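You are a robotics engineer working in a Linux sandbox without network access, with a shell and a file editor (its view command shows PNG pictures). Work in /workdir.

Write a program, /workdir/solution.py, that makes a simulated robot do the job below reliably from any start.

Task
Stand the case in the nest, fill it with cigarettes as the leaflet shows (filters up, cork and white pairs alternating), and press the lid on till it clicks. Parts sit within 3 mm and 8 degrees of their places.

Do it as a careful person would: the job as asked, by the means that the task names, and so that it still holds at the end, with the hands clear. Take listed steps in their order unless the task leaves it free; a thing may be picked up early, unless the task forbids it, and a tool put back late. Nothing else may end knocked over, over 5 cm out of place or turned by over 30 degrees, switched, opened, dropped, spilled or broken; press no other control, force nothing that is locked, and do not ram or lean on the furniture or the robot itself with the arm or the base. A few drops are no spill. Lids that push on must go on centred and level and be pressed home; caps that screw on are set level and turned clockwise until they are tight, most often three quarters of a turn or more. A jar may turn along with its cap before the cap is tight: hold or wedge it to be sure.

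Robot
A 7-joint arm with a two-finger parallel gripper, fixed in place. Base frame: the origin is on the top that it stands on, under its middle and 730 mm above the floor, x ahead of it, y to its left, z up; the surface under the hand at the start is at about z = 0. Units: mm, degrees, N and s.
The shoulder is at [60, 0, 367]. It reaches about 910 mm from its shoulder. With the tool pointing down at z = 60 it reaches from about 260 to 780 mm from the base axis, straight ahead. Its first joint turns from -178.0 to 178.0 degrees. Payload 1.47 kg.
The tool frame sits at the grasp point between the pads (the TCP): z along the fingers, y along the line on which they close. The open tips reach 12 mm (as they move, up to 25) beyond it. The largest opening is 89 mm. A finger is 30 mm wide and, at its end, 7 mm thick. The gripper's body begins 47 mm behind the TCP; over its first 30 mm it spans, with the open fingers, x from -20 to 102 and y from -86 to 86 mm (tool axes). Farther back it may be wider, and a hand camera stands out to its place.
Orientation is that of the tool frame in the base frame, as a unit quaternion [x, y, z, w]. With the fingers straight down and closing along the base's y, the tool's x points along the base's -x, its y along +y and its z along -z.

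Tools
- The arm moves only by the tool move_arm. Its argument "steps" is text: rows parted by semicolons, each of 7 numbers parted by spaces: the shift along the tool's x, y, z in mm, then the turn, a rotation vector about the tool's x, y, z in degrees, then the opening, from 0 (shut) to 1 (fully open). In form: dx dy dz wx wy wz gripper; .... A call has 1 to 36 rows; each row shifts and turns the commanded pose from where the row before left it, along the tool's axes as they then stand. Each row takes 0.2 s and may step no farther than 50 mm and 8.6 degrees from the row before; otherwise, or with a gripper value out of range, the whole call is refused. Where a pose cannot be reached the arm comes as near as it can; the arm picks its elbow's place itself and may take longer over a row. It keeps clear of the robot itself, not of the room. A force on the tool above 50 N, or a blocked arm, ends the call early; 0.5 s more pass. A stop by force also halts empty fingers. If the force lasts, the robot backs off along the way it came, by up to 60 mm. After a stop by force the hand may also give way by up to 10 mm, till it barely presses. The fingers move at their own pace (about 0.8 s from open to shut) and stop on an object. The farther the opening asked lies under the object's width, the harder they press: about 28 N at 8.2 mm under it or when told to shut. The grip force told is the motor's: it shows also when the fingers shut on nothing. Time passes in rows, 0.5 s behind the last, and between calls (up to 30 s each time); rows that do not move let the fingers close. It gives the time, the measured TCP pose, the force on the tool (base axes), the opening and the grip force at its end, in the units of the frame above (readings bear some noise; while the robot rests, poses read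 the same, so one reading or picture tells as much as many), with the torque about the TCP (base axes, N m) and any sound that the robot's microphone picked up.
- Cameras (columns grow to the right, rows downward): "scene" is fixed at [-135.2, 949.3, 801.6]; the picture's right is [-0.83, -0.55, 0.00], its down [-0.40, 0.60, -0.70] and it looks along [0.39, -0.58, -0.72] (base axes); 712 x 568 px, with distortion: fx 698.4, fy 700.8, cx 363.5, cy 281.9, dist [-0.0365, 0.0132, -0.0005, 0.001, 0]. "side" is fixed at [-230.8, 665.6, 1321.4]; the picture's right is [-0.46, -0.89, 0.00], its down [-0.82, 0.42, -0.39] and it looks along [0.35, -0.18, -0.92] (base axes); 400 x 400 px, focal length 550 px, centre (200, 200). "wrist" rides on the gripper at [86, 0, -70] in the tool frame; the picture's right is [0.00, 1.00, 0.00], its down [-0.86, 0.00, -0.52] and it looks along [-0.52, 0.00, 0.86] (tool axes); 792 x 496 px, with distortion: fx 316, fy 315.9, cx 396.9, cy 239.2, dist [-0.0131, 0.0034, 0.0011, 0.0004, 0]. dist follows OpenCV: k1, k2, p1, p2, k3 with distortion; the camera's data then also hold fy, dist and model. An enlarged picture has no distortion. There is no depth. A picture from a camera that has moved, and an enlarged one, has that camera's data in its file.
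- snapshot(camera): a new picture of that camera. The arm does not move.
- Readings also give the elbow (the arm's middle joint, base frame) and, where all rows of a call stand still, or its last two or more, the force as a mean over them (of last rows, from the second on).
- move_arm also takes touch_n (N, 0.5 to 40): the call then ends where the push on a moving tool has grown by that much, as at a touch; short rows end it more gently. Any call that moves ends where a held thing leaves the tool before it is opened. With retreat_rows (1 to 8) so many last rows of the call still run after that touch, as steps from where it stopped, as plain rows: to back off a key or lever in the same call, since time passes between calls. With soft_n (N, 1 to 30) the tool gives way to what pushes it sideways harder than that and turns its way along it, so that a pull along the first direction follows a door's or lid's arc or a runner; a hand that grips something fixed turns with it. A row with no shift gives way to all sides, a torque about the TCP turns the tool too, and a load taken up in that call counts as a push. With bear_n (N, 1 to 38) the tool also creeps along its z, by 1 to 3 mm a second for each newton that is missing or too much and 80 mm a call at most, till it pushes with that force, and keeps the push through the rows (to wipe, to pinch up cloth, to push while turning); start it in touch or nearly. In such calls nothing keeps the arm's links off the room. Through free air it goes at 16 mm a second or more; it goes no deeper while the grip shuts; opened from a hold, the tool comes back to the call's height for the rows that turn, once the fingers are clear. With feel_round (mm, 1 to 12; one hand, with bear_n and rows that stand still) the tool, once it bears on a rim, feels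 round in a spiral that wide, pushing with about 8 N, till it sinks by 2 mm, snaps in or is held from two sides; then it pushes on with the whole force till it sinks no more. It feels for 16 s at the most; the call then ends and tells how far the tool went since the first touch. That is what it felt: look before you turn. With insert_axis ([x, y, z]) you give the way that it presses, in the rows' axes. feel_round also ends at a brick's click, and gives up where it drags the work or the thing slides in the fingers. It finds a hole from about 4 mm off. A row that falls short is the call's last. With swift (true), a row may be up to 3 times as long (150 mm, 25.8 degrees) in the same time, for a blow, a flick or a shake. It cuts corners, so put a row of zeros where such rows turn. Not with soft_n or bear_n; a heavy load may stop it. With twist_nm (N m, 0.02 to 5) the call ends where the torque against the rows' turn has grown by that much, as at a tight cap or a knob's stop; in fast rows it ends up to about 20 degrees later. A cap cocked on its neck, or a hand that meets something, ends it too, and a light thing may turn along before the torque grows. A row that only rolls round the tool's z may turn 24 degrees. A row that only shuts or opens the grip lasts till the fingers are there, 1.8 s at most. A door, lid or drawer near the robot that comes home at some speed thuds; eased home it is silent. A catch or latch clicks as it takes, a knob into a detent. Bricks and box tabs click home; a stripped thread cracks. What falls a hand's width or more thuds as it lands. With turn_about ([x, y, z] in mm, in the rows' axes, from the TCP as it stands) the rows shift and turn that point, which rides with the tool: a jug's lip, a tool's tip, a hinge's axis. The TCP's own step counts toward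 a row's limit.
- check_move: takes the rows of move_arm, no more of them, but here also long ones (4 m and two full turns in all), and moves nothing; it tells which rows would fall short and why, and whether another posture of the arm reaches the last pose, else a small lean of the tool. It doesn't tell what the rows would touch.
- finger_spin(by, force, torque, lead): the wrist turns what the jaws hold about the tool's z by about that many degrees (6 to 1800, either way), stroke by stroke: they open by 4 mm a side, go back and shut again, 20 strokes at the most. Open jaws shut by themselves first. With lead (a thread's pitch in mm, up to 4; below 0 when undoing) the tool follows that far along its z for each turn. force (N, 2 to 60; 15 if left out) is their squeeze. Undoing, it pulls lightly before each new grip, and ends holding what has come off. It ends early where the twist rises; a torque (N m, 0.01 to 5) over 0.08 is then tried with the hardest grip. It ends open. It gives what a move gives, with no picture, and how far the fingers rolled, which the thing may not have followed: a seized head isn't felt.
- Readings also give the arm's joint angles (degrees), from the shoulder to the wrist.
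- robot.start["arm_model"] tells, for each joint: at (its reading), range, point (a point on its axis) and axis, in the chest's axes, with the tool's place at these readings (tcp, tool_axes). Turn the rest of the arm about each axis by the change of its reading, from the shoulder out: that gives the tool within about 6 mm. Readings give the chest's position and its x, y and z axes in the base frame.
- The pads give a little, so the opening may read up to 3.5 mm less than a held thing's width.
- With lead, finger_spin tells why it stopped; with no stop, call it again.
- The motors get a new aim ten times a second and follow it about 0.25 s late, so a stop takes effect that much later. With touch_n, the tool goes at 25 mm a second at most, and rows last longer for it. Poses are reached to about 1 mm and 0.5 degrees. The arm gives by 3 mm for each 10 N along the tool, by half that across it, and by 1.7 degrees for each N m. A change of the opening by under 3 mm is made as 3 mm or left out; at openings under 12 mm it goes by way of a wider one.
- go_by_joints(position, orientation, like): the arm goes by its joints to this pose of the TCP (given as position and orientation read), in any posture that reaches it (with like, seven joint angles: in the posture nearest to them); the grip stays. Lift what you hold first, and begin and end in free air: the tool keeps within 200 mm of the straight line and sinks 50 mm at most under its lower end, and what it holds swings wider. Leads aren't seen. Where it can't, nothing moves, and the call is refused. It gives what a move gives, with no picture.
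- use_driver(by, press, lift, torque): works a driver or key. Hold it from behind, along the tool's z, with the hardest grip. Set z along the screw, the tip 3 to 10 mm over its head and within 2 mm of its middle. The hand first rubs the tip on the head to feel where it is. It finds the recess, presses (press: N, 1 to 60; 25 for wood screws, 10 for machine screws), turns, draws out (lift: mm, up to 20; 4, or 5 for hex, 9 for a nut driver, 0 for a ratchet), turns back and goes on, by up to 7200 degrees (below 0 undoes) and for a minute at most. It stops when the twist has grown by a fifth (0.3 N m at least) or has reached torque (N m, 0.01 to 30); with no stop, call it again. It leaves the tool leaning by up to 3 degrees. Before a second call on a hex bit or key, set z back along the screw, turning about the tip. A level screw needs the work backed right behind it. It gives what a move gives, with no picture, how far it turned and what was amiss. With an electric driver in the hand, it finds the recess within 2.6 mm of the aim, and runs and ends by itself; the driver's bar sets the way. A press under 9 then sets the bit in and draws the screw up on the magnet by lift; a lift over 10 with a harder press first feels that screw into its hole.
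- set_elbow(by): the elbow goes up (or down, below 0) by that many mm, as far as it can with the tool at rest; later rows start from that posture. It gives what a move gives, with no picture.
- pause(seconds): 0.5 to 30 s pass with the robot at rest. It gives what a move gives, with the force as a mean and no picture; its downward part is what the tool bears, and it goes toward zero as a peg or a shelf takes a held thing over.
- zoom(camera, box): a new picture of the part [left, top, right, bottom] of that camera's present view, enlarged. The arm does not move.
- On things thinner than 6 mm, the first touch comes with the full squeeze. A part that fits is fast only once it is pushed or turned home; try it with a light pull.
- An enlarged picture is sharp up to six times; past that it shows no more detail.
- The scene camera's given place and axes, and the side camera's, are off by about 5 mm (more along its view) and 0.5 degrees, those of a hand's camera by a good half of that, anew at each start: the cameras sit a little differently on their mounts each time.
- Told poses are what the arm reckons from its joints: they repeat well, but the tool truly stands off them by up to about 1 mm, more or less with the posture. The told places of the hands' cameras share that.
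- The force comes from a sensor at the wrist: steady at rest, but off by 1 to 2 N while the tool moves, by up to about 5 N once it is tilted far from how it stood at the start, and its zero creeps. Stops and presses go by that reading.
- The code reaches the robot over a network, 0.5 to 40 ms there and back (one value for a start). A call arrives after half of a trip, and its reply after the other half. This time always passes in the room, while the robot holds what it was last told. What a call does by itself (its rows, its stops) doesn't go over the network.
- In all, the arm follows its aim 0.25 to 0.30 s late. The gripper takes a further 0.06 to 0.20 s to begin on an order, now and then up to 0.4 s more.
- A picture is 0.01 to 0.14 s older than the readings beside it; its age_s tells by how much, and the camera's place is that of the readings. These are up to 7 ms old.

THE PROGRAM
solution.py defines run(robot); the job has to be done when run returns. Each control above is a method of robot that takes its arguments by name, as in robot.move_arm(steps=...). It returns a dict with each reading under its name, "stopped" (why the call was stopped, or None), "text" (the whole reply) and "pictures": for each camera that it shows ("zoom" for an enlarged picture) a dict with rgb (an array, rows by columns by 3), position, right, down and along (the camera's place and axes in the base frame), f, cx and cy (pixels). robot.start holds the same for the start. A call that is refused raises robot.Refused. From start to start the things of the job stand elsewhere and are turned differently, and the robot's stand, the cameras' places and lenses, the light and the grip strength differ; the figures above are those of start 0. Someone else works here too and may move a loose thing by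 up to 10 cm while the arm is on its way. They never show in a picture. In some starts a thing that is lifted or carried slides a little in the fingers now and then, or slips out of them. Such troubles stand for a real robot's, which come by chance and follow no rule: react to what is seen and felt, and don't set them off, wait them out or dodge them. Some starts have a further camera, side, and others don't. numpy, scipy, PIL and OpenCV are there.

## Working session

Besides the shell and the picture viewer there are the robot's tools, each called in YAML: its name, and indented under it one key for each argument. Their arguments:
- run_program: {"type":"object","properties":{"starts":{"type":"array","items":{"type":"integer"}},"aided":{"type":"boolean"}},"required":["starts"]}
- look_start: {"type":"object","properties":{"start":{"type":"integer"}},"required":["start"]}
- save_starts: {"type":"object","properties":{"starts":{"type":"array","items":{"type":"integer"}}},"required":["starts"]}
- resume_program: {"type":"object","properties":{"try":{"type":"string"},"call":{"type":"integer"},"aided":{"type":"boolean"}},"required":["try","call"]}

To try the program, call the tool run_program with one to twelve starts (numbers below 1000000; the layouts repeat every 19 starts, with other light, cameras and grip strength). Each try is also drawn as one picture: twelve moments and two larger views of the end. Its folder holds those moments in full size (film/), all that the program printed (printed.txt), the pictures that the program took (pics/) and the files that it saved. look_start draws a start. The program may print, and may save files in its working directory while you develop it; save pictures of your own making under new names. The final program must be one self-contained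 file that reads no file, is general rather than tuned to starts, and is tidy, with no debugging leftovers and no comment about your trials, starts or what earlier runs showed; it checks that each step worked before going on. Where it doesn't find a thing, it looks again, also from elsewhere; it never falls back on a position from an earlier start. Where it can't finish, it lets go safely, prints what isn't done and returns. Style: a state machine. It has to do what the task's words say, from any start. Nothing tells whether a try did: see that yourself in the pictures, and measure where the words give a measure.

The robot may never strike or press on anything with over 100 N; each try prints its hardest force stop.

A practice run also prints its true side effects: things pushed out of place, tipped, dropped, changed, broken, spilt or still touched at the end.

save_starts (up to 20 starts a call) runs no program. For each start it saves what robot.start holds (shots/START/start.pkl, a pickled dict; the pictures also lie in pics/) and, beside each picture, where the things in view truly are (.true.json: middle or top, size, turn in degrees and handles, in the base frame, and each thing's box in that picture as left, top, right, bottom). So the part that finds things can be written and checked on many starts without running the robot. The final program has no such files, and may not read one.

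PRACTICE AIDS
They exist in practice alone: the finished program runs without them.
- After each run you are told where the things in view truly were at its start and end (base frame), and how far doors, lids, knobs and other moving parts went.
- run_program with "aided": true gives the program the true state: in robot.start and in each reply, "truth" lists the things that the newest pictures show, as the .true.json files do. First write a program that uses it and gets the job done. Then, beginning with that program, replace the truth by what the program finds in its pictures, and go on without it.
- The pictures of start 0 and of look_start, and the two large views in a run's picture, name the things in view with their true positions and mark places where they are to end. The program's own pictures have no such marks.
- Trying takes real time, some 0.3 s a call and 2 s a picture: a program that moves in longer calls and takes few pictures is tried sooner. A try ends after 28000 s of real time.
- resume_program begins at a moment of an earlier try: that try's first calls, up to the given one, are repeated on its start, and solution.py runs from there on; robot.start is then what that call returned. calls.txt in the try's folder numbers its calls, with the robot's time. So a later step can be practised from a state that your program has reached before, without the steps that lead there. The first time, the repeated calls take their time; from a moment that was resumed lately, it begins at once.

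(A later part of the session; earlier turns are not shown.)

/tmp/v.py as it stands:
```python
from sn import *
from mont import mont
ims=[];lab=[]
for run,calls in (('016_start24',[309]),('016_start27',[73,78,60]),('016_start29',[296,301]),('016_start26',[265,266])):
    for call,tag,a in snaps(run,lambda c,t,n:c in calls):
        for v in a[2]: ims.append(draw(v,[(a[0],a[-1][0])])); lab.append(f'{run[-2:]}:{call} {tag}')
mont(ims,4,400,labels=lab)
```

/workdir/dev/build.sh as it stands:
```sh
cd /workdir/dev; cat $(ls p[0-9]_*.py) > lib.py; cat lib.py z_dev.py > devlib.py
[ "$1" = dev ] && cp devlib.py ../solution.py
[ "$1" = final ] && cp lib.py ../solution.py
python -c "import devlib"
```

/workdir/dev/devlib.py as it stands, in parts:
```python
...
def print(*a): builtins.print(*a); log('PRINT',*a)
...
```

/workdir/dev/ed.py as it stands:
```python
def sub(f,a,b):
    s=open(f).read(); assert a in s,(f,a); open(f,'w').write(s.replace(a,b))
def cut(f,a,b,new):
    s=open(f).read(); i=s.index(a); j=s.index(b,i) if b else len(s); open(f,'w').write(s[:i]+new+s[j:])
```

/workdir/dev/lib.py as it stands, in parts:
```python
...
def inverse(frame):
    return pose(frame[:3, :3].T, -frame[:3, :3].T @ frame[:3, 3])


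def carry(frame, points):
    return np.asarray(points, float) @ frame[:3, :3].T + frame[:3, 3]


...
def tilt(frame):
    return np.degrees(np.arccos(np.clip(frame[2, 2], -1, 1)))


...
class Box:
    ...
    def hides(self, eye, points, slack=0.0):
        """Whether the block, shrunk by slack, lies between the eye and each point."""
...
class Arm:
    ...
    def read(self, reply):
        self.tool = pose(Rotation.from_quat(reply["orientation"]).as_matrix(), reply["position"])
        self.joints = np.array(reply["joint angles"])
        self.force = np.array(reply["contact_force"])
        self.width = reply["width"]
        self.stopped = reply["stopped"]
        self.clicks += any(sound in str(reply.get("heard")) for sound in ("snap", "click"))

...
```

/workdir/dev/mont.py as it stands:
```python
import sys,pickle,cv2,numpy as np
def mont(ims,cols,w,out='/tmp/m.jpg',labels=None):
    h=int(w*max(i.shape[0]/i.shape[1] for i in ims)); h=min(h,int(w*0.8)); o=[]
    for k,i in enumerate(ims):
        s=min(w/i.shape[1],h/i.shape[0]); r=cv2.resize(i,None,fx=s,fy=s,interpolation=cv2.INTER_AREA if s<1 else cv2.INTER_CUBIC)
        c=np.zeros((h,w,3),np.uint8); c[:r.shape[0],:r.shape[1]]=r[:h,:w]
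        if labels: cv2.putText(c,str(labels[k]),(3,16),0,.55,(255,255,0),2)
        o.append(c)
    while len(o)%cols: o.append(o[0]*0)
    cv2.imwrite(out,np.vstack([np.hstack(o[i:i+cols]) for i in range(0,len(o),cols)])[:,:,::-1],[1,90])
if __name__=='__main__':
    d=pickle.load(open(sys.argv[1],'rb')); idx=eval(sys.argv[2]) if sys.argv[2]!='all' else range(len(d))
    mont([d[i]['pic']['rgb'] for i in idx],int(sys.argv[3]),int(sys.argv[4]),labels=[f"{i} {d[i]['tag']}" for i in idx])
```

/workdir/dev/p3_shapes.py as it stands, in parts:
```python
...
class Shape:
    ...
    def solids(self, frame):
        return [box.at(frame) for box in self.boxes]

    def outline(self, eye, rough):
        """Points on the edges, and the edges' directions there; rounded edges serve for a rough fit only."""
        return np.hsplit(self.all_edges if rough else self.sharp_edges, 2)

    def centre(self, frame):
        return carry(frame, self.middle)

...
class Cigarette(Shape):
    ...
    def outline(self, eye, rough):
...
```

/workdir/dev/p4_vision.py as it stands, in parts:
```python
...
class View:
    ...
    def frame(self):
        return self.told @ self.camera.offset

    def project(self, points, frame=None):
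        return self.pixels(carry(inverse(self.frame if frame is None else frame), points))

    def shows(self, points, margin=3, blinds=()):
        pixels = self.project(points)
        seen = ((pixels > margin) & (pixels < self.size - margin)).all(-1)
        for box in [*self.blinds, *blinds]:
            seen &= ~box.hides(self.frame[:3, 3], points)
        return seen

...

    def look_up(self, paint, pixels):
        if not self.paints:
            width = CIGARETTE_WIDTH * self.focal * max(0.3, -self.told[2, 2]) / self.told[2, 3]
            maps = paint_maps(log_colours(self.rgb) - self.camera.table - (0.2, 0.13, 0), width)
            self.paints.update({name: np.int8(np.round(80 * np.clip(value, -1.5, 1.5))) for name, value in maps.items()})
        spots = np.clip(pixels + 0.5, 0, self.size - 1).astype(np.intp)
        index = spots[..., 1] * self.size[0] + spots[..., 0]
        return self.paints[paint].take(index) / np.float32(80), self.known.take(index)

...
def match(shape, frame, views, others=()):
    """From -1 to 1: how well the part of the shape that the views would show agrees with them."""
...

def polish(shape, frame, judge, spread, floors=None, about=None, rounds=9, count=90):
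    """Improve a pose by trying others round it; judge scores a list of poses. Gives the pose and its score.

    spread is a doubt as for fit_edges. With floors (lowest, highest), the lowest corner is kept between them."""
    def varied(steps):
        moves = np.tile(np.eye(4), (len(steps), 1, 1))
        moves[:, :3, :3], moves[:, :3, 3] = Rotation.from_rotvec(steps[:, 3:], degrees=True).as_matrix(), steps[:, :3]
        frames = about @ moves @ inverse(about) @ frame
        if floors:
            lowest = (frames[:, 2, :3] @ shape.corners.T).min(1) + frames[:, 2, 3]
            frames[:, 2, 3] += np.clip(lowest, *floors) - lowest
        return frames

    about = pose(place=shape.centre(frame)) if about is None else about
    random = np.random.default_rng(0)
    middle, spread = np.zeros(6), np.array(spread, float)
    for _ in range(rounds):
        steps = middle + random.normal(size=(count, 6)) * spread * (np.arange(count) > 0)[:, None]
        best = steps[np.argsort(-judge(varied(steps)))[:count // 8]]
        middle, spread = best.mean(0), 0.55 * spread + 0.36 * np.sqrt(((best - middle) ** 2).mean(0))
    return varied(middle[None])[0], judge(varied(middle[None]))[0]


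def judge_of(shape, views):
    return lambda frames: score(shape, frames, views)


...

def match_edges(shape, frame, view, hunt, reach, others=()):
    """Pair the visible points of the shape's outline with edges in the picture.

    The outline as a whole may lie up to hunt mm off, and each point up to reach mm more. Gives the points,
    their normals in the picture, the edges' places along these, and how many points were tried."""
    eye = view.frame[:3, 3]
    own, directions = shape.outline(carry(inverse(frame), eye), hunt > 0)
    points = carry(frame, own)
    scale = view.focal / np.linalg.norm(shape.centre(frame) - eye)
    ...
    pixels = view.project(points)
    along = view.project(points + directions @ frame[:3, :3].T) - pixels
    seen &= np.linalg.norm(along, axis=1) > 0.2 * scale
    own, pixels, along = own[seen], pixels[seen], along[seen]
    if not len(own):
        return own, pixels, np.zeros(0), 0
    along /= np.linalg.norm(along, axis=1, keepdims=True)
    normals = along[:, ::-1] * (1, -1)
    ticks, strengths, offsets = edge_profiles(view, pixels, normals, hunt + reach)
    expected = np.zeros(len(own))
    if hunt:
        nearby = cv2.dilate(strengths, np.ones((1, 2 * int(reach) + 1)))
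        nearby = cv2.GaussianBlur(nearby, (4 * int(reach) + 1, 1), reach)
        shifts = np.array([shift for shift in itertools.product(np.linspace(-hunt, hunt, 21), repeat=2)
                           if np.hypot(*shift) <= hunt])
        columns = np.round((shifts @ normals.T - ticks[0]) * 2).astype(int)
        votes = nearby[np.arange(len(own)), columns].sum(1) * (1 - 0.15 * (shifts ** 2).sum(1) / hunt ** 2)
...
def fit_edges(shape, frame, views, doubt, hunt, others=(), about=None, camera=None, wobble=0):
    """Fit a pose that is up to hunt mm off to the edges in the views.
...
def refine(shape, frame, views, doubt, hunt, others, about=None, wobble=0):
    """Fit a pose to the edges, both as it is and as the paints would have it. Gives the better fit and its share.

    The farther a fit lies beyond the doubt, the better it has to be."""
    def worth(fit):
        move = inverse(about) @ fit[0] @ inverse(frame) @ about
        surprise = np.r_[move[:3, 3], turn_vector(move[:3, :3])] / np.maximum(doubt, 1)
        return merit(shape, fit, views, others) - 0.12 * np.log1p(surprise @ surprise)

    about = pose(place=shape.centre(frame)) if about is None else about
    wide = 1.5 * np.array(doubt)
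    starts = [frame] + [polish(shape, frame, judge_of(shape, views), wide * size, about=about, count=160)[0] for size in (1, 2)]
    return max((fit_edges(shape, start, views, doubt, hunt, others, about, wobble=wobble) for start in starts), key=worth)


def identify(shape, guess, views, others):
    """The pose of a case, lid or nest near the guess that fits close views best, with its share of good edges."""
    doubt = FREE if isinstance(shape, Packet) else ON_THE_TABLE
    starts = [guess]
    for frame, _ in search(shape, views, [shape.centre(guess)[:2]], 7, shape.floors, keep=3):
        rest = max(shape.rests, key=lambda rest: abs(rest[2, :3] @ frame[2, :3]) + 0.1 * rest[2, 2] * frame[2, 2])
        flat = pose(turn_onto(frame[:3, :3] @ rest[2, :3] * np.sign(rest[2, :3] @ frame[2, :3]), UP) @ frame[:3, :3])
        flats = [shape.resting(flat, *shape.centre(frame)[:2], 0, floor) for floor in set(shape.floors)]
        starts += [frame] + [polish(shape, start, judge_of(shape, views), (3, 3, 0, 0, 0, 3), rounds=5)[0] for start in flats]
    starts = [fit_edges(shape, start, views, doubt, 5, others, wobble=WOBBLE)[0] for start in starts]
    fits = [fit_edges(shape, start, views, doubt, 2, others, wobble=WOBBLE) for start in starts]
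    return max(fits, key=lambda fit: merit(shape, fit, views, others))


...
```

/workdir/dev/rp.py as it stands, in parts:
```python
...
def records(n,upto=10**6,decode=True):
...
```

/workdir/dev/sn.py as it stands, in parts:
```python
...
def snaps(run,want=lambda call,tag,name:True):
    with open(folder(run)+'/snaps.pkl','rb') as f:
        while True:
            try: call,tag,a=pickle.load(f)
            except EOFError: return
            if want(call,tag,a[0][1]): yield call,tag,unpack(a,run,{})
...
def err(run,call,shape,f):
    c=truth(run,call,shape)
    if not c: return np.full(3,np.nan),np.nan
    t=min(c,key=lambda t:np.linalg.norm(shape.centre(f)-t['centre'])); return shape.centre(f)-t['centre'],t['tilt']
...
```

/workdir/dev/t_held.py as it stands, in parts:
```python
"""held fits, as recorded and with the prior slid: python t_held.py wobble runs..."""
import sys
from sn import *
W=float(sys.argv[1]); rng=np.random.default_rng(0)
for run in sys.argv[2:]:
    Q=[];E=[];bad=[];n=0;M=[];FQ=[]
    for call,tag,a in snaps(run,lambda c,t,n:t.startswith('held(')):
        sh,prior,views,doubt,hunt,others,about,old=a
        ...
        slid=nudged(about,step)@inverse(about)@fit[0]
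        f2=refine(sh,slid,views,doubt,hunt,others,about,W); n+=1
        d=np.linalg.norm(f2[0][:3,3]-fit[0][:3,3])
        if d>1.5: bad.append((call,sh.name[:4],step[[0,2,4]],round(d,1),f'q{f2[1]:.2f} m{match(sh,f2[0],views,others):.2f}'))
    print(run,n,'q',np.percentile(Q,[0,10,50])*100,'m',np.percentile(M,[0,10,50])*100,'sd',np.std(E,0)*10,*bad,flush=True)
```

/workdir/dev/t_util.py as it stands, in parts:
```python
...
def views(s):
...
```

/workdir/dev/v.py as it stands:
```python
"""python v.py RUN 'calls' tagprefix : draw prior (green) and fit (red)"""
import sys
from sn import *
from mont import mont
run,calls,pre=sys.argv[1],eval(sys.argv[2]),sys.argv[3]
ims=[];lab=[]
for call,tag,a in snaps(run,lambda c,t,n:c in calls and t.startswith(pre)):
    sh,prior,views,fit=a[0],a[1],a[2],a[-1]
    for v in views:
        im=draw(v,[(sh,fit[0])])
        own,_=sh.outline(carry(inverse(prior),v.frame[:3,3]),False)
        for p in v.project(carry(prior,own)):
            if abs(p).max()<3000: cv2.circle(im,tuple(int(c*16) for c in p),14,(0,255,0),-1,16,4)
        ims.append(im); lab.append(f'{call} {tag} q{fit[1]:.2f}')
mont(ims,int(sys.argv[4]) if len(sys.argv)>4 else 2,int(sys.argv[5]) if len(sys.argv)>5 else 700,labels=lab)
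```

```bash
cd /workdir/dev; cat slides.py | head -30; python - <<'E'
from ed import *
f='p4_vision.py'
sub(f,'''def polish(shape, frame, judge,''','''def varied(frame, about, steps):
    """The poses that frame takes when about, which carries it, is nudged by each of the steps."""
    moves = np.tile(np.eye(4), (len(steps), 1, 1))
    moves[:, :3, :3], moves[:, :3, 3] = Rotation.from_rotvec(steps[:, 3:], degrees=True).as_matrix(), steps[:, :3]
    return about @ moves @ (inverse(about) @ frame)


def polish(shape, frame, judge,''')
sub(f,'''    def varied(steps):
        moves = np.tile(np.eye(4), (len(steps), 1, 1))
        moves[:, :3, :3], moves[:, :3, 3] = Rotation.from_rotvec(steps[:, 3:], degrees=True).as_matrix(), steps[:, :3]
        frames = about @ moves @ inverse(about) @ frame
''','''    def tried(steps):
        frames = varied(frame, about, steps)
''')
sub(f,"judge(varied(steps))","judge(tried(steps))")
sub(f,"return varied(middle[None])[0], judge(varied(middle[None]))[0]","return tried(middle[None])[0], judge(tried(middle[None]))[0]")
cut(f,'def match_edges(','    ticks, strengths, offsets = edge_profiles','''def visible_outline(shape, frame, view, others, rough, margin):
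    """The points of the outline that the view shows, with their pixels and their normals in the picture."""
    eye = view.frame[:3, 3]
    own, directions = shape.outline(carry(inverse(frame), eye), rough)
    points = carry(frame, own)
    seen = view.shows(points, margin, others)
    for box in shape.solids(frame):
        seen &= ~box.hides(eye, points, slack=0.8)
    pixels = view.project(points)
    along = view.project(points + directions @ frame[:3, :3].T) - pixels
    length = np.linalg.norm(along, axis=1, keepdims=True)
    seen &= length[:, 0] > 0.2 * view.scale(shape.centre(frame))
    return own[seen], pixels[seen], along[seen, ::-1] * (1, -1) / length[seen]


def edge_judge(shape, frame, views, others):
    """A judge of poses near frame: how much of their outline runs along edges in the views."""
    def judge(frames):
        total = np.zeros(len(frames))
        for view, own, facing, field in evidence:
            seen = (inverse(view.frame) @ frames).astype(np.float32)
            pixels = view.pixels(own @ seen[:, :3, :3].transpose(0, 2, 1) + seen[:, None, :3, 3])
            total += np.einsum("npk,pk->n", field[view.index_of(pixels)], facing)
        return total

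    evidence = []
    for view in views:
        own, _, normals = visible_outline(shape, frame, view, others, False, 0)
        facing = np.c_[normals[:, 0] ** 2 - normals[:, 1] ** 2, 2 * normals.prod(1)]
        evidence.append((view, np.float32(own), np.float32(facing), view.edge_field(0.6 * view.scale(shape.centre(frame)))))
    return judge


def match_edges(shape, frame, view, hunt, reach, others=()):
    """Pair the visible points of the shape's outline with edges in the picture.

    The outline as a whole may lie up to hunt mm off, and each point up to reach mm more. Gives the points,
    their normals in the picture, the edges' places along these, and how many points were tried."""
    scale = view.scale(shape.centre(frame))
    hunt, reach = hunt * scale, max(2.0, reach * scale)
    own, pixels, normals = visible_outline(shape, frame, view, others, hunt > 0, reach + 4)
    if not len(own):
        return own, pixels, np.zeros(0), 0
''')
sub(f,'''        spots = np.clip(pixels + 0.5, 0, self.size - 1).astype(np.intp)
        index = spots[..., 1] * self.size[0] + spots[..., 0]
''','''        index = self.index_of(pixels)
''')
sub(f,'''    def look_up(self''','''    def scale(self, point):
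        """How many pixels a mm takes up at the point."""
        return self.focal / np.linalg.norm(point - self.frame[:3, 3])

    def index_of(self, pixels):
        spots = np.clip(pixels + 0.5, 0, self.size - 1).astype(np.intp)
        return spots[..., 1] * self.size[0] + spots[..., 0]

    def edge_field(self, blur):
        """For each pixel, a vector as long as the edge there is clear, at twice the angle of its normal."""
        across, down = (cv2.Sobel(self.smooth, cv2.CV_32F, *order, scale=1 / 8) for order in ((1, 0), (0, 1)))
        field = np.dstack([(across ** 2 - down ** 2).sum(-1), 2 * (across * down).sum(-1)])
        field *= (self.known / (np.linalg.norm(field, axis=-1) + 0.03))[..., None]
        return cv2.GaussianBlur(field, (0, 0), blur).reshape(-1, 2)

    def look_up(self''')
cut(f,'    wide = 1.5 * np.array(doubt)','def identify(','''    starts = [(frame, hunt)] + [(start, hunt / 4) for start in edge_starts(shape, frame, views, doubt, others, about)]
    if PAINT:
        starts.append((polish(shape, frame, judge_of(shape, views), 2 * np.array(doubt), about=about, count=160)[0], hunt))
    return max((fit_edges(shape, start, views, doubt, reach, others, about, wobble=wobble) for start, reach in starts), key=worth)


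def edge_starts(shape, frame, views, doubt, others, about, count=3):
    """A few poses round frame, unlike each other, whose outlines run along edges."""
    random, judge = np.random.default_rng(0), edge_judge(shape, frame, views, others)
    steps = random.normal(size=(3000, 6)) * doubt * random.uniform(0.8, 2.5, (3000, 1))
    for size in (0.25, 0.1):
        best = steps[np.argsort(-judge(varied(frame, about, steps)))[:40]]
        steps = np.repeat(best, 25, axis=0) + random.normal(size=(1000, 6)) * doubt * size
    frames = varied(frame, about, steps)
    scores, corners, starts = judge(frames), shape.corners @ frames[:, :3, :3].transpose(0, 2, 1) + frames[:, None, :3, 3], []
    while len(starts) < count and scores.max() > -np.inf:
        starts.append(frames[scores.argmax()])
        scores[np.linalg.norm(corners - corners[scores.argmax()], axis=-1).max(1) < 3] = -np.inf
    return starts


PAINT = 1


''')
sub('t_held.py',"W=float(sys.argv[1]);","W,lib.PAINT=eval(sys.argv[1]); import time;")
sub('t_held.py',"f2=refine(sh,slid,views,doubt,hunt,others,about,W); n+=1","t0=time.process_time(); f2=refine(sh,slid,views,doubt,hunt,others,about,W); n+=1; T+=time.process_time()-t0")
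sub('t_held.py',"Q=[];","T=0;Q=[];")
sub('t_held.py',"print(run,n,","print(run,n,f'{T/n:.2f}s',")
E
sh build.sh; (timeout 560 python t_held.py 0.3,0 020_start{41,38,39,40} >/tmp/a.txt 2>&1 & timeout 560 python t_held.py 0.3,0 020_start{42,43,44,45} > /tmp/b.txt 2>&1; wait); cat /tmp/a.txt /tmp/b.txt | sed 's/np.float64//g;s/array//g'
```

```text
"""true in-hand changes and moved things in recorded aided tries"""
import sys,glob,rp,numpy as np
from scipy.spatial.transform import Rotation as Ro
np.set_printoptions(precision=1,suppress=True,linewidth=200)
for run in sorted(glob.glob(f'/workdir/runs/{sys.argv[1]}*')):
    R=rp.records(run.split('/')[-1],decode=False); last=None; out=[]; seen={}
    for i,(n,k,r) in enumerate(R):
        if 'position' not in r or 'truth' not in r: continue
        T=r['truth']; T=T['things'] if isinstance(T,dict) else T
        A=Ro.from_quat(r['orientation']).as_matrix(); p=np.array(r['position'])
        c=[(np.linalg.norm(np.array(t['centre'])-p),t) for t in T if 'centre' in t and ('tipped' in t['name'] or t['name'] in('case lid','cigarette case'))]
        held=r['gripper_force']>5 and r['width']>3 and c
        h=None
        if held:
            want=[x for x in c if ('tipped' in x[1]['name'])==(r['width']<15)]
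            if last: d,h=min(want,key=lambda x:np.linalg.norm(A.T@(np.array(x[1]['centre'])-p)-last[0]),default=(0,None))
            else: d,h=min(want,key=lambda x:x[0],default=(0,None))
        if h:
            q=A.T@(np.array(h['centre'])-p)
            if last and np.linalg.norm(q-last[0])>2.0 and np.linalg.norm(q-last[0])<40: out.append(f"  [{i}] {h['name'][:9]} slid {q-last[0]} tilt {last[1]}->{h['tilt']} {'STOP' if r['stopped'] else ''}")
            last=(q,h['tilt'])
        else: last=None
        for t in T:
            if 'centre' in t and 'tipped' not in t['name']:
                if t['name'] in seen and t is not h and np.linalg.norm(np.array(t['centre'])-seen[t['name']])>6 and not(held and r['width']>15): out.append(f"  [{i}] {t['name']} MOVED {seen[t['name']]} -> {t['centre']}")
                seen[t['name']]=np.array(t['centre'])
        if r.get('heard'): out.append(f"  [{i}] heard {r['heard']}")
    print(run.split('/')[-1]); print('\n'.join(out[:int(sys.argv[2]) if len(sys.argv)>2 else 12]))
020_start41 11 0.38s q [75.1 77.  94.6] m [36.8 41.7 59.6] sd [3.9 4.4 6.1 4.1]
020_start38 25 0.39s q [74.6 88.  97.1] m [33.6 48.4 64. ] sd [4.3 7.6 4.6 5.8]
020_start39 24 0.40s q [68.6 78.1 93.3] m [23.4 40.6 67.3] sd [7.2 3.2 4.3 4.2] (205, 'whit', ([ 0.8, -0.3, -9.5]), (1.7), 'q0.96 m0.60')
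020_start40 24 0.40s q [75.  81.4 89.8] m [54.4 57.8 66.2] sd [3.7 4.  4.1 4.1] (187, 'whit', ([-1.6,  2. , -4. ]), (1.7), 'q0.86 m0.68') (227, 'whit', ([-2.4, -9.3, -9.1]), (10.6), 'q0.91 m0.60') (241, 'whit', ([ 3.2, -1. ,  6.8]), (1.7), 'q0.87 m0.60')
020_start42 26 0.38s q [65.1 85.1 89.9] m [42.2 47.3 65. ] sd [4.8 3.1 5.3 6.3] (58, 'case', ([ 0.3, -1.6,  2.9]), (2.9), 'q0.75 m0.82') (280, 'lid', ([ 2.5, -1.9, 14.6]), (8.7), 'q0.74 m0.77') (284, 'lid', ([-3.3, -2. ,  7.5]), (3.2), 'q0.82 m0.74')
020_start43 25 0.40s q [67.3 80.1 87.7] m [38.4 46.3 62.5] sd [4.7 6.2 5.3 9.5] (55, 'case', ([0.1, 6. , 1.5]), (5.7), 'q0.72 m0.78') (59, 'case', ([-1.6, -1.1, -8.7]), (4.5), 'q0.72 m0.86') (208, 'whit', ([-2.6, -3.1,  2.1]), (1.6), 'q0.81 m0.57')
020_start44 25 0.40s q [73.3 82.  87.6] m [29.3 34.5 49.6] sd [5.9 4.2 6.6 4.3] (58, 'case', ([ 0.8, -0.3, -9.5]), (2.9), 'q0.77 m0.81')
020_start45 24 0.42s q [73.2 81.7 92.9] m [43.8 51.2 68. ] sd [3.8 4.8 2.9 4. ]
```

```bash
cd /workdir/dev; python - <<'E'
from ed import *
sub('t_held.py',"f'q{f2[1]:.2f} m{match(sh,f2[0],views,others):.2f}'","f'q{f2[1]:.2f}/{fit[1]:.2f} m{match(sh,f2[0],views,others):.2f}/{M[-1]:.2f} e{err(run,call,sh,f2[0])[0]}/{e} t{tilt(f2[0]):.0f}/{tilt(fit[0]):.0f}/{t}'")
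sub('t_held.py',"t.startswith('held(')","t.startswith('held(') and n in ONLY")
sub('t_held.py',"W,lib.PAINT=","import os; ONLY=os.environ.get('ONLY','case lid cork cigarette white cigarette'); REP=int(os.environ.get('REP',1))\nW,lib.PAINT=")
s=open('t_held.py').read(); i=s.index("        step=np"); j=s.index("    print(run")
s=s[:i]+"        for _ in range(REP):\n"+''.join('    '+l+'\n' for l in s[i:j].splitlines())+s[j:].replace('*bad,','*["\\n   "+str(b) for b in bad],')
open('t_held.py','w').write(s)
E
export ONLY="case lid" REP=4; (timeout 560 python t_held.py 0.3,1 020_start{41,38,39,40} >/tmp/a.txt 2>&1 & timeout 560 python t_held.py 0.3,1 020_start{42,43,44,45} > /tmp/b.txt 2>&1; wait); cat /tmp/a.txt /tmp/b.txt | sed 's/np.float64//g;s/array//g'; python slides.py 020 6;  python slides.py 016 6
```

```text
020_start41 8 0.97s q [75.1 75.3 76. ] m [77.3 77.6 78.9] sd [1.5 0.9 1.3 5.7] 
   (53, 'case', ([ 3.3,  2.8, -5.6]), (1.9), 'q0.80/0.77 m0.80/0.80 e[-0.5  0.6  0.7]/[-0.6 -0.6  0.3] t1/0/0')
020_start38 20 0.63s q [75.1 75.4 86.8] m [65.7 66.2 94.7] sd [ 5.2 14.4  5.7 10.2] 
   (262, 'lid', ([-3. , -0. ,  5.3]), (1.8), 'q0.88/0.87 m0.96/0.96 e[-0.3 -3.  -0. ]/[-0.3 -3.  -0.6] t90/88/90') 
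   (285, 'lid', ([ 2.5, -1.9, 14.6]), (5.2), 'q0.62/0.75 m0.92/0.95 e[ 0.3 -1.8 -0.1]/[-1.8  0.9  0.8] t4/0/0')
020_start39 16 0.74s q [68.6 70.4 75.6] m [66.2 68.  76.7] sd [15.2  1.7  4.4  7.2]
020_start40 16 0.70s q [75.  75.6 79.7] m [66.3 68.  74.9] sd [4.8 5.  4.5 3.6]
020_start42 16 0.68s q [65.1 67.5 79.6] m [80.1 81.5 85.1] sd [ 9.3  3.3  7.7 12.6] 
   (58, 'case', ([ 3.4, -2. ,  2.8]), (2.7), 'q0.73/0.73 m0.84/0.86 e[0.8 0.7 1.1]/[ 2.3 -0.7 -0.5] t1/1/0') 
   (284, 'lid', ([ 3.7, -3.8, 12.1]), (7.3), 'q0.71/0.87 m0.86/0.80 e[-2.   1.7 -1.2]/[-0.  -0.3  0.9] t13/3/0') 
   (284, 'lid', ([-0.8,  4.4, 15.7]), (3.2), 'q0.74/0.87 m0.81/0.80 e[ 2.3 -3.  -2.8]/[-0.  -0.3  0.9] t13/3/0')
020_start43 20 0.70s q [67.3 71.7 79.8] m [75.5 79.1 94.5] sd [ 7.3 13.   8.  20. ] 
   (55, 'case', ([4.5, 3.9, 2.9]), (3.1), 'q0.72/0.67 m0.77/0.85 e[-1.5  0.4  1. ]/[-1.7 -1.1  1.1] t1/2/1') 
   (55, 'case', ([-3. , -0. ,  5.3]), (5.9), 'q0.71/0.67 m0.80/0.85 e[-1.2  1.2 -0.2]/[-1.7 -1.1  1.1] t4/2/1') 
   (55, 'case', ([-3.2,  1.2,  3.4]), (4.8), 'q0.69/0.67 m0.79/0.85 e[-1.3  0.6  0.1]/[-1.7 -1.1  1.1] t3/2/1') 
   (261, 'lid', ([-1.6, -1.1, -8.7]), (1.6), 'q0.96/0.90 m0.96/0.95 e[-1.8 -0.6  0.4]/[-1.7 -0.7 -0. ] t90/88/90') 
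   (283, 'lid', ([  0.4,  -1.8, -10.7]), (1.5), 'q0.80/0.80 m0.95/0.95 e[-0.2  3.8  3.6]/[-0.   1.8  2.3] t5/0/3') 
   (283, 'lid', ([-0.4, -3.2,  7. ]), (1.5), 'q0.84/0.80 m0.94/0.95 e[-1.4  1.3  1.6]/[-0.   1.8  2.3] t3/0/3')
020_start44 20 0.74s q [73.3 77.2 86.6] m [63.5 64.4 66.5] sd [3.8 2.4 9.8 3.9] 
   (58, 'case', ([-3.6, -0.4, -6.2]), (2.7), 'q0.80/0.87 m0.80/0.81 e[-1.7  1.1  0.2]/[-0.5  0.6 -0.2] t2/0/1')
020_start45 16 0.72s q [73.2 75.1 80.5] m [68.6 69.1 78.9] sd [6.1 6.2 1.6 6.1] 
   (280, 'lid', ([ 2.7, -0.2, -2.3]), (2.0), 'q0.81/0.73 m0.89/0.90 e[2.6 0.4 1.2]/[1.4 1.7 1.1] t1/0/1')
020_start38
  [148] cork-tipp slid [-0.6  0.2  2.7] tilt 0->0 
  [278] case lid slid [ 1.9 -1.7  1.6] tilt 90->4 
  [300] heard snap
020_start39
  [73] cork-tipp slid [ 0.  -0.   2.2] tilt 0->0 
  [279] heard snap
020_start40
  [280] heard snap
020_start41
  [125] cork-tipp slid [ 9.4  0.1 -1.5] tilt 24->40 STOP
  [191] heard thud
020_start42
  [299] heard snap
020_start43
  [297] heard snap
020_start44
  [260] case lid slid [-5.3  0.6  3.6] tilt 97->2 
  [283] heard snap
020_start45
  [57] cigarette case MOVED [ 57. 480.  44.] -> [54.0, 479.0, 36.0]
  [296] heard snap
016_start20
  [278] heard snap
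016_start22
  [4] case leaflet MOVED [ 10. 442. 133.] -> [204.0, 474.0, 95.0]
016_start24

016_start26
  [302] heard thud
  [336] cigarette slid [21.  -0.2 -3.9] tilt 90->84 
  [343] cigarette case MOVED [-14. 341.  30.] -> [-11.0, 344.0, 18.0]
016_start27
  [86] cigarette case MOVED [499. 148. 188.] -> [554.0, 134.0, 37.0]
  [86] heard thud
  [118] cigarette case MOVED [334. 344.  50.] -> [335.0, 342.0, 36.0]
  [372] case lid MOVED [326. 349.  30.] -> [323.0, 352.0, 24.0]
  [403] heard snap
016_start29
  [313] case lid slid [ 0.3 -0.1  5.3] tilt 52->51 
  [332] case lid slid [1.7 0.6 3.5] tilt 51->48 
  [421] case lid slid [0.4 0.7 5. ] tilt 0->2 
  [430] case lid slid [-0.2  0.3  5.1] tilt 5->2 
  [439] case lid MOVED [287. 383.  37.] -> [285.0, 379.0, 24.0]
  [627] case lid slid [1.6 0.2 1.7] tilt 1->1 STOP
016_start33
  [94] heard thud
016_start37
  [259] case lid slid [-1.   0.6  3.6] tilt 83->92 
  [309] heard snap
```

```bash
cd /workdir/dev; for s in 38 39 40 42 43 44 45; do echo "== $s"; tac ../runs/020_start$s/log.txt | grep -v untwist | awk '{print} /choose lid 2 w/{exit}' | tac | grep -v "scene case\|confirm\|grip" | cut -c1-150; done
```

```text
== 38
[271] choose lid 2 w72/88 skew 0 lean 37/52 head 91/-63 to [264.1 477.7  74.5] 1.2s
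[280]   target case [263.7 479.   49.7] tilt 0.0 moved [-0.4  1.3 -0.9] 0.5deg q0.64 m0.77 err [-0.3 -0.  -0.3] tilt 0
[281]   held(2) lid [263.2 478.9 174.4] tilt 4.9 moved [-0.9  1.9 -4.2] 5.0deg q0.58 m0.95 err [-1.8 -0.1  0.4] tilt 4
[284]   target case [263.2 479.7  49.8] tilt 0.0 moved [-0.5  0.7  0.1] 0.1deg q0.66 m0.80 err [-0.8  0.7 -0.2] tilt 0
[285]   held(2) lid [263.1 479.9 151.8] tilt 0.1 moved [-0.3  1.3 -0.1] 0.2deg q0.72 m0.95 err [-1.9  0.9  0.8] tilt 0
[287]   REPLY move_arm stopped in row 17: touch [273.7, 459.7, 115.7] | None [-0.2, 0.1, 2.0] 72.5
[288] lowered lid [263.4 480.1  75.9] [0.  0.6 1.1]
[295] identify lid [263.5 479.2 100.3] tilt 1.1 moved [ 0.1 -0.9  0.4] 1.0deg q0.88 m0.96 err [-0.5 -0.8  1.3] tilt 0
[298]   REPLY move_arm stopped in row 9: touch [264.1, 479.8, 147.6] | None [-0.2, -0.6, 1.1] 0.0
[300]   REPLY move_arm  [263.5, 481.9, 146.4] | snap [-4.6, -5.2, 18.2] 0.0
[306] identify lid [263.7 479.5  99.2] tilt 1.0 moved [ 0.2  0.4 -1.1] 0.3deg q0.89 m0.96 err [-0.3 -0.5  1.2] tilt 0
[307] PRINT Done: the case is filled and shut.
== 39
[254] choose lid 2 w72/88 skew 0 lean 25/60 head 38/-7 to [234.5 339.2  74.9] 2.0s
[262]   target case [236.4 339.1  50.8] tilt 0.0 moved [ 2.  -0.1 -0.1] 0.1deg q0.68 m0.72 err [0.4 0.1 0.8] tilt 0
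[263]   held(2) lid [234.8 338.9 178.3] tilt 0.2 moved [-0.4 -0.1 -1. ] 0.2deg q0.65 m0.85 err [ 1.8 -0.1  0.3] tilt 0
[266]   target case [236.7 339.2  50.7] tilt 0.0 moved [ 0.2  0.1 -0.1] 0.0deg q0.75 m0.86 err [0.7 0.2 0.7] tilt 0
[267]   held(2) lid [236.4 339.3 151.7] tilt 0.2 moved [ 0.3  0.2 -0.1] 0.0deg q0.73 m0.80 err [ 1.4 -0.7  0.7] tilt 1
[269]   REPLY move_arm stopped in row 18: touch [260.4, 336.6, 113.7] | None [0.1, 0.3, 1.5] 72.5
[270] lowered lid [236.2 339.7  75.4] [0.5 0.3 1.3]
[276] identify lid [234.  339.1 100.4] tilt 0.1 moved [-2.2 -0.6  1. ] 0.2deg q0.89 m0.97 err [-1.   0.1  1.4] tilt 0
[279]   REPLY move_arm stopped in row 9: touch [234.3, 339.8, 147.4] | snap [-0.3, -0.5, 1.1] 0.0
[286] identify lid [234.4 339.6 100.3] tilt 0.1 moved [ 0.4  0.5 -0.1] 0.1deg q0.89 m0.97 err [-0.6 -0.4  1.3] tilt 0
[287] PRINT Done: the case is filled and shut.
== 40
[254] choose lid 2 w72/88 skew 0 lean 54/53 head 109/11 to [456.3 120.6  73.1] 1.3s
[262]   target case [456.6 120.9  49.2] tilt 0.0 moved [0.3 0.4 0.1] 0.0deg q0.53 m0.93 err [ 0.6  0.9 -0.8] tilt 0
[263]   held(2) lid [455.6 121.7 177.1] tilt 0.5 moved [-0.6  0.8 -0. ] 0.7deg q0.83 m0.79 err [0.6 0.7 1.1] tilt 1
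[266]   target case [456.7 121.1  49.2] tilt 0.0 moved [0.1 0.2 0. ] 0.0deg q0.79 m0.90 err [ 0.7  1.1 -0.8] tilt 0
[267]   held(2) lid [456.3 121.1 150.9] tilt 0.3 moved [-0.4  0.2 -0.3] 0.2deg q0.81 m0.79 err [1.3 1.1 0.9] tilt 1
[269]   REPLY move_arm stopped in row 17: touch [469.6, 122.9, 108.2] | None [-0.6, 0.3, 1.2] 71.9
[270] lowered lid [457.1 121.2  75.8] [-0.7  0.3  0.7]
[276] identify lid [457.7 120.8 100.1] tilt 1.1 moved [ 0.4 -0.6  0.3] 1.3deg q0.76 m0.93 err [0.7 0.8 1.1] tilt 0
[279]   REPLY move_arm stopped in row 8: touch [457.6, 121.0, 147.5] | None [0.1, 0.1, 0.8] 0.0
[280]   REPLY move_arm  [459.5, 121.8, 146.3] | snap [-2.1, -0.2, 11.7] 0.0
[286] identify lid [457.  120.6  98.3] tilt 1.1 moved [-0.6 -0.2 -1.8] 0.8deg q0.78 m0.93 err [1.  0.6 0.3] tilt 0
[287] PRINT Done: the case is filled and shut.
== 42
[271] choose lid 2 w72/88 skew 0 lean 28/45 head -73/134 to [217.9 423.7  74.9] 1.8s
[279]   target case [216.9 423.8  50.9] tilt 0.0 moved [-1.   0.1 -0. ] 0.1deg q0.58 m0.55 err [0.9 0.8 0.9] tilt 0
[280]   held(2) lid [217.5 422.4 178.4] tilt 0.9 moved [ 0.3 -0.3 -0.6] 1.0deg q0.70 m0.88 err [0.5 0.4 0.4] tilt 1
[283]   target case [216.6 423.9  50.8] tilt 0.0 moved [-0.2  0.1 -0. ] 0.0deg q0.62 m0.76 err [0.6 0.9 0.8] tilt 0
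[284]   held(2) lid [216.3 424.3 152.7] tilt 4.0 moved [-0.3  0.3 -0.9] 3.8deg q0.77 m0.88 err [0.3 0.3 0.7] tilt 0
[286]   REPLY move_arm stopped in row 17: touch [206.7, 434.0, 113.0] | None [-1.0, 1.5, 1.6] 71.5
[287] lowered lid [216.1 424.2  76.8] [-1.6  1.9  1.2]
[294] identify lid [217.5 423.7  99.7] tilt 1.0 moved [ 1.2 -0.5 -1. ] 0.8deg q0.74 m0.96 err [ 0.5 -0.3  0.7] tilt 0
[297]   REPLY move_arm stopped in row 8: touch [217.9, 423.5, 147.7] | None [-0.1, 0.4, 1.0] 0.0
[299]   REPLY move_arm  [217.5, 424.2, 146.1] | snap [-2.5, -5.1, 16.9] 0.0
[305] identify lid [217.4 423.7  98.4] tilt 0.6 moved [-0.   0.  -1.4] 0.5deg q0.80 m0.96 err [ 1.4 -0.3  0.4] tilt 0
[306] PRINT Done: the case is filled and shut.
== 43
[270] choose lid 2 w72/88 skew 0 lean 44/45 head 45/77 to [503.1 164.   74.6] 1.2s
[278]   target case [503.7 165.3  51.2] tilt 0.0 moved [0.7 1.3 0.6] 0.3deg q0.71 m0.71 err [-0.3  1.3  1.2] tilt 0
[279]   held(2) lid [502.2 163.8 178.9] tilt 2.7 moved [-0.1 -0.3  0.4] 2.6deg q0.75 m0.95 err [0.2 1.8 1.9] tilt 0
[282]   target case [503.5 165.4  51.2] tilt 0.0 moved [-0.2  0.1 -0. ] 0.1deg q0.86 m0.77 err [-0.5  1.4  1.2] tilt 0
[283]   held(2) lid [504.  165.8 153.4] tilt 0.7 moved [0.2 0.7 0. ] 0.5deg q0.79 m0.95 err [-0.   1.8  2.4] tilt 3
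[285]   REPLY move_arm stopped in row 17: touch [507.8, 180.9, 120.4] | None [-0.7, -0.5, 2.9] 72.5
[286] lowered lid [504.  165.   78.3] [ 0.3 -0.5  3.2]
[293] identify lid [503.3 164.9 100.1] tilt 0.1 moved [-0.7 -0.2 -2.2] 0.5deg q0.91 m0.99 err [-0.7 -0.1  1.1] tilt 0
[296]   REPLY move_arm stopped in row 9: touch [504.0, 164.9, 146.9] | None [0.5, -0.4, 0.6] 0.0
[297]   REPLY move_arm  [504.5, 165.5, 145.3] | snap [-2.7, -1.5, 11.9] 0.0
[303] identify lid [503.8 164.9  99.1] tilt 0.1 moved [ 0.4 -0.  -1. ] 0.3deg q0.95 m0.98 err [-0.2 -0.1  1.1] tilt 0
[304] PRINT Done: the case is filled and shut.
== 44
[253] choose lid 2 w72/88 skew 0 lean 30/68 head -10/-35 to [555.2  98.   74.9] 0.9s
[262]   target case [553.8  98.8  50.9] tilt 0.0 moved [-1.4  0.8 -0. ] 0.0deg q0.79 m0.74 err [-0.2 -0.2  0.9] tilt 0
[263]   held(2) lid [555.4  98.2 174.7] tilt 1.2 moved [ 1.2 -0.8 -5.7] 1.2deg q0.81 m0.67 err [-0.6  1.2  2.7] tilt 2
[265]   target case [555.1  98.5  50.9] tilt 0.0 moved [ 1.3 -0.3  0. ] 0.0deg q0.81 m0.80 err [ 1.1 -0.5  0.9] tilt 0
[266]   held(2) lid [554.2  98.7 180. ] tilt 1.3 moved [ 0.5 -0.2 -0.3] 1.4deg q0.52 m0.62 err [0.2 0.7 3. ] tilt 1
[269]   target case [553.6  98.8  50.9] tilt 0.0 moved [-1.5  0.3 -0. ] 0.0deg q0.78 m0.71 err [-0.4 -0.2  0.9] tilt 0
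[270]   held(2) lid [554.3  98.7 153.3] tilt 1.3 moved [-0.5  0.2  0.3] 1.4deg q0.80 m0.68 err [-0.7  0.7  2.3] tilt 1
[272]   REPLY move_arm stopped in row 17: touch [543.5, 105.6, 110.5] | None [0.1, -0.4, 0.7] 72.6
[273] lowered lid [553.4  98.5  77.6] [ 0.2 -0.3  1. ]
[279] identify lid [555.6  97.7 100.2] tilt 1.0 moved [ 2.3 -0.8 -1.4] 0.7deg q0.83 m0.97 err [ 1.6 -0.3  1.2] tilt 0
[282]   REPLY move_arm stopped in row 9: touch [555.6, 98.3, 147.5] | None [0.7, 0.1, 0.8] 0.0
[283]   REPLY move_arm  [557.1, 97.8, 146.4] | snap [-2.7, -1.8, 11.8] 0.0
[289] identify lid [556.1  97.9  99.2] tilt 0.7 moved [ 0.5  0.2 -1. ] 0.3deg q0.81 m0.97 err [ 1.1 -0.1  1.2] tilt 0
[290] PRINT Done: the case is filled and shut.
== 45
[270] choose lid 2 w72/88 skew 0 lean 40/45 head 36/51 to [270.6 353.6  74.9] 1.5s
[279]   target case [271.6 354.4  50.8] tilt 0.0 moved [ 1.   0.8 -0. ] 0.1deg q0.75 m0.92 err [1.6 0.4 0.8] tilt 0
[280]   held(2) lid [271.5 354.7 178.1] tilt 0.5 moved [ 0.7  0.5 -0.5] 0.6deg q0.72 m0.91 err [1.5 1.7 1.1] tilt 1
[283]   target case [271.5 354.1  50.8] tilt 0.0 moved [-0.1 -0.3 -0. ] 0.1deg q0.81 m0.98 err [1.5 0.1 0.8] tilt 0
[284]   held(2) lid [271.2 354.3 153. ] tilt 0.3 moved [-0.3 -0.2  0.3] 0.2deg q0.73 m0.88 err [1.2 1.3 1. ] tilt 1
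[286]   REPLY move_arm stopped in row 17: touch [286.2, 373.1, 111.9] | None [-0.4, 0.3, 0.6] 72.0
[287] lowered lid [270.9 354.7  76.3] [-1.   0.7  0.5]
[293] identify lid [270.6 353.1  99.4] tilt 0.2 moved [-0.5 -1.5 -0.9] 0.6deg q0.91 m0.92 err [ 0.6 -0.9  0.4] tilt 0
[296]   REPLY move_arm stopped in row 8: touch [270.9, 353.9, 147.6] | snap [0.0, 0.0, 0.6] 0.0
[303] identify lid [271.  353.7  99.2] tilt 0.9 moved [ 0.4  0.5 -0.2] 0.7deg q0.77 m0.91 err [ 1.  -0.3  0.2] tilt 0
[304] PRINT Done: the case is filled and shut.
```

```bash
cd /workdir/dev; python - <<'E'
from rp import *
for s in (39,40,45):
    R=records(f'020_start{s}',decode=False)
    for i,(n,k,r) in list(enumerate(R))[-16:]:
        T=r.get('truth'); 
        if not T: continue
        T=T['things'] if isinstance(T,dict) else T
        l=[t for t in T if t['name']=='case lid']
        if l and n=='move_arm': print(s,i,{a:b for a,b in k.items() if a!='steps'},r['position'][2],r['contact_force'][2],r.get('heard'),l[0]['centre'],l[0]['foot_top_z'],l[0]['tilt'])
    print(l)
E
```

```text
39 272 {} 141.1 0.5 None [235.0, 339.0, 99.0] [75.0, 123.0] 0
39 273 {} 224.0 0.2 None [235.0, 339.0, 99.0] [75.0, 123.0] 0
39 275 {} 223.5 0.1 None [235.0, 339.0, 99.0] [75.0, 123.0] 0
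39 277 {} 223.4 0.1 None [235.0, 339.0, 99.0] [75.0, 123.0] 0
39 278 {} 163.9 0.3 None [235.0, 339.0, 99.0] [75.0, 123.0] 0
39 279 {'touch_n': 4} 147.4 1.1 snap [235.0, 340.0, 99.0] [75.0, 123.0] 0
39 280 {'bear_n': 12} 147.1 12.3 None [236.0, 340.0, 99.0] [75.0, 124.0] 0
39 281 {} 202.7 -0.4 None [235.0, 340.0, 99.0] [75.0, 123.0] 0
39 282 {} 202.9 0.0 None [235.0, 340.0, 99.0] [75.0, 123.0] 0
39 283 {} 224.6 0.3 None [235.0, 340.0, 99.0] [75.0, 123.0] 0
39 285 {} 224.7 0.2 None [235.0, 340.0, 99.0] [75.0, 123.0] 0
39 287 {} 299.3 0.0 None [235.0, 340.0, 99.0] [75.0, 123.0] 0
[{'name': 'case lid', 'centre': [235.0, 340.0, 99.0], 'size': [72.0, 35.0, 48.0], 'yaw': -97.0, 'tilt': 0, 'foot_top_z': [75.0, 123.0]}]
40 272 {} 140.9 -0.2 None [457.0, 120.0, 99.0] [75.0, 123.0] 0
40 273 {} 223.3 0.0 None [457.0, 120.0, 99.0] [75.0, 123.0] 0
40 275 {} 224.0 0.0 None [457.0, 120.0, 99.0] [75.0, 123.0] 0
40 277 {} 223.8 0.1 None [457.0, 120.0, 99.0] [75.0, 123.0] 0
40 278 {} 163.2 -0.1 None [457.0, 120.0, 99.0] [75.0, 123.0] 0
40 279 {'touch_n': 4} 147.5 0.8 None [457.0, 120.0, 99.0] [75.0, 123.0] 0
40 280 {'bear_n': 12} 146.3 11.7 snap [458.0, 121.0, 98.0] [74.0, 123.0] 2
40 281 {} 200.6 -0.2 None [456.0, 120.0, 98.0] [74.0, 122.0] 0
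40 282 {} 200.4 -0.2 None [456.0, 120.0, 98.0] [74.0, 122.0] 0
40 283 {} 223.9 -0.1 None [456.0, 120.0, 98.0] [74.0, 122.0] 0
40 285 {} 223.8 -0.3 None [456.0, 120.0, 98.0] [74.0, 122.0] 0
40 287 {} 300.6 -0.5 None [456.0, 120.0, 98.0] [74.0, 122.0] 0
[{'name': 'case lid', 'centre': [456.0, 120.0, 98.0], 'size': [72.0, 35.0, 48.0], 'yaw': -79.0, 'tilt': 0, 'foot_top_z': [74.0, 122.0]}]
45 289 {} 151.0 -0.3 None [270.0, 354.0, 99.0] [75.0, 123.0] 0
45 290 {} 224.1 -1.2 None [270.0, 354.0, 99.0] [75.0, 123.0] 0
45 292 {} 224.1 -0.5 None [270.0, 354.0, 99.0] [75.0, 123.0] 0
45 294 {} 224.0 -0.6 None [270.0, 354.0, 99.0] [75.0, 123.0] 0
45 295 {} 162.8 -0.1 None [270.0, 354.0, 99.0] [75.0, 123.0] 0
45 296 {'touch_n': 4} 147.6 0.6 snap [270.0, 354.0, 99.0] [75.0, 123.0] 0
45 297 {'bear_n': 12} 147.7 11.5 None [271.0, 355.0, 100.0] [75.0, 124.0] 1
45 298 {} 200.6 -0.8 None [270.0, 354.0, 99.0] [75.0, 123.0] 0
45 299 {} 200.7 -0.6 None [270.0, 354.0, 99.0] [75.0, 123.0] 0
45 300 {} 224.5 -0.3 None [270.0, 354.0, 99.0] [75.0, 123.0] 0
45 302 {} 224.0 -0.1 None [270.0, 354.0, 99.0] [75.0, 123.0] 0
45 304 {} 299.8 -0.8 None [270.0, 354.0, 99.0] [75.0, 123.0] 0
[{'name': 'case lid', 'centre': [270.0, 354.0, 99.0], 'size': [72.0, 35.0, 48.0], 'yaw': -39.0, 'tilt': 0, 'foot_top_z': [75.0, 123.0]}]
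```

```bash
cd /workdir/dev; cat > t_held2.py <<'E'
import sys
from sn import *
for W in eval(sys.argv[1]):
  E={'case':[],'lid':[]}
  for run in [f'020_start{s}' for s in range(38,46)]+[f'016_start{s}' for s in (20,24,26,27,29,37)]:
    for call,tag,a in snaps(run,lambda c,t,n:t.startswith('held(2') and n in E and c<330):
        sh,prior,views,doubt,hunt,others,about,old=a
        if abs(tilt(prior)-err(run,call,sh,prior)[1])>8 or old[1]<0.4: continue
        fit=refine(sh,prior,views,doubt,hunt,others,about,W); e,t=err(run,call,sh,fit[0]); E[sh.name].append([*e,tilt(fit[0])-t,fit[1]])
  for k,e in E.items():
    e=np.array(e); print(W,k,len(e),'rms*10',np.sqrt((e[:,:4]**2).mean(0))*10,'max',abs(e[:,:4]).max(0),'q',np.percentile(e[:,4],[0,10,50])*100,flush=True)
E
(python t_held2.py 0,0.15 > /tmp/a.txt & python t_held2.py 0.3, >/tmp/b.txt; wait); cat /tmp/a.txt /tmp/b.txt; python v.py 020_start42 '[284]' held 2 700; cp /tmp/m.jpg /tmp/m1.jpg; python v.py 020_start43 '[279,55]' held 2 700; python -c "
import cv2,numpy as np; cv2.imwrite('/tmp/m.jpg',np.vstack([cv2.imread('/tmp/m1.jpg'),cv2.imread('/tmp/m.jpg')]))"
```

```text
0 case 27 rms*10 [10.3  7.1  9.8  5.9] max [2.  1.5 2.  1. ] q [60.2 65.  76.3]
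0 lid 24 rms*10 [14.5 11.7 14.2 14.7] max [2.6 2.6 3.7 4.5] q [56.2 65.5 75. ]
0.15 case 27 rms*10 [10.3  7.  10.4  5.4] max [2.1 1.5 2.  0.9] q [61.1 65.  77.1]
0.15 lid 24 rms*10 [14.6 12.5 13.6 11.5] max [2.7 2.8 3.7 2.8] q [62.5 66.1 76. ]
0.3 case 27 rms*10 [10.5  7.2 10.2  5.6] max [2.3 1.5 1.9 0.9] q [61.3 66.4 77. ]
0.3 lid 24 rms*10 [14.8 11.6 13.2 14.2] max [2.9 2.6 2.9 4.5] q [68.6 70.  77.4]
```

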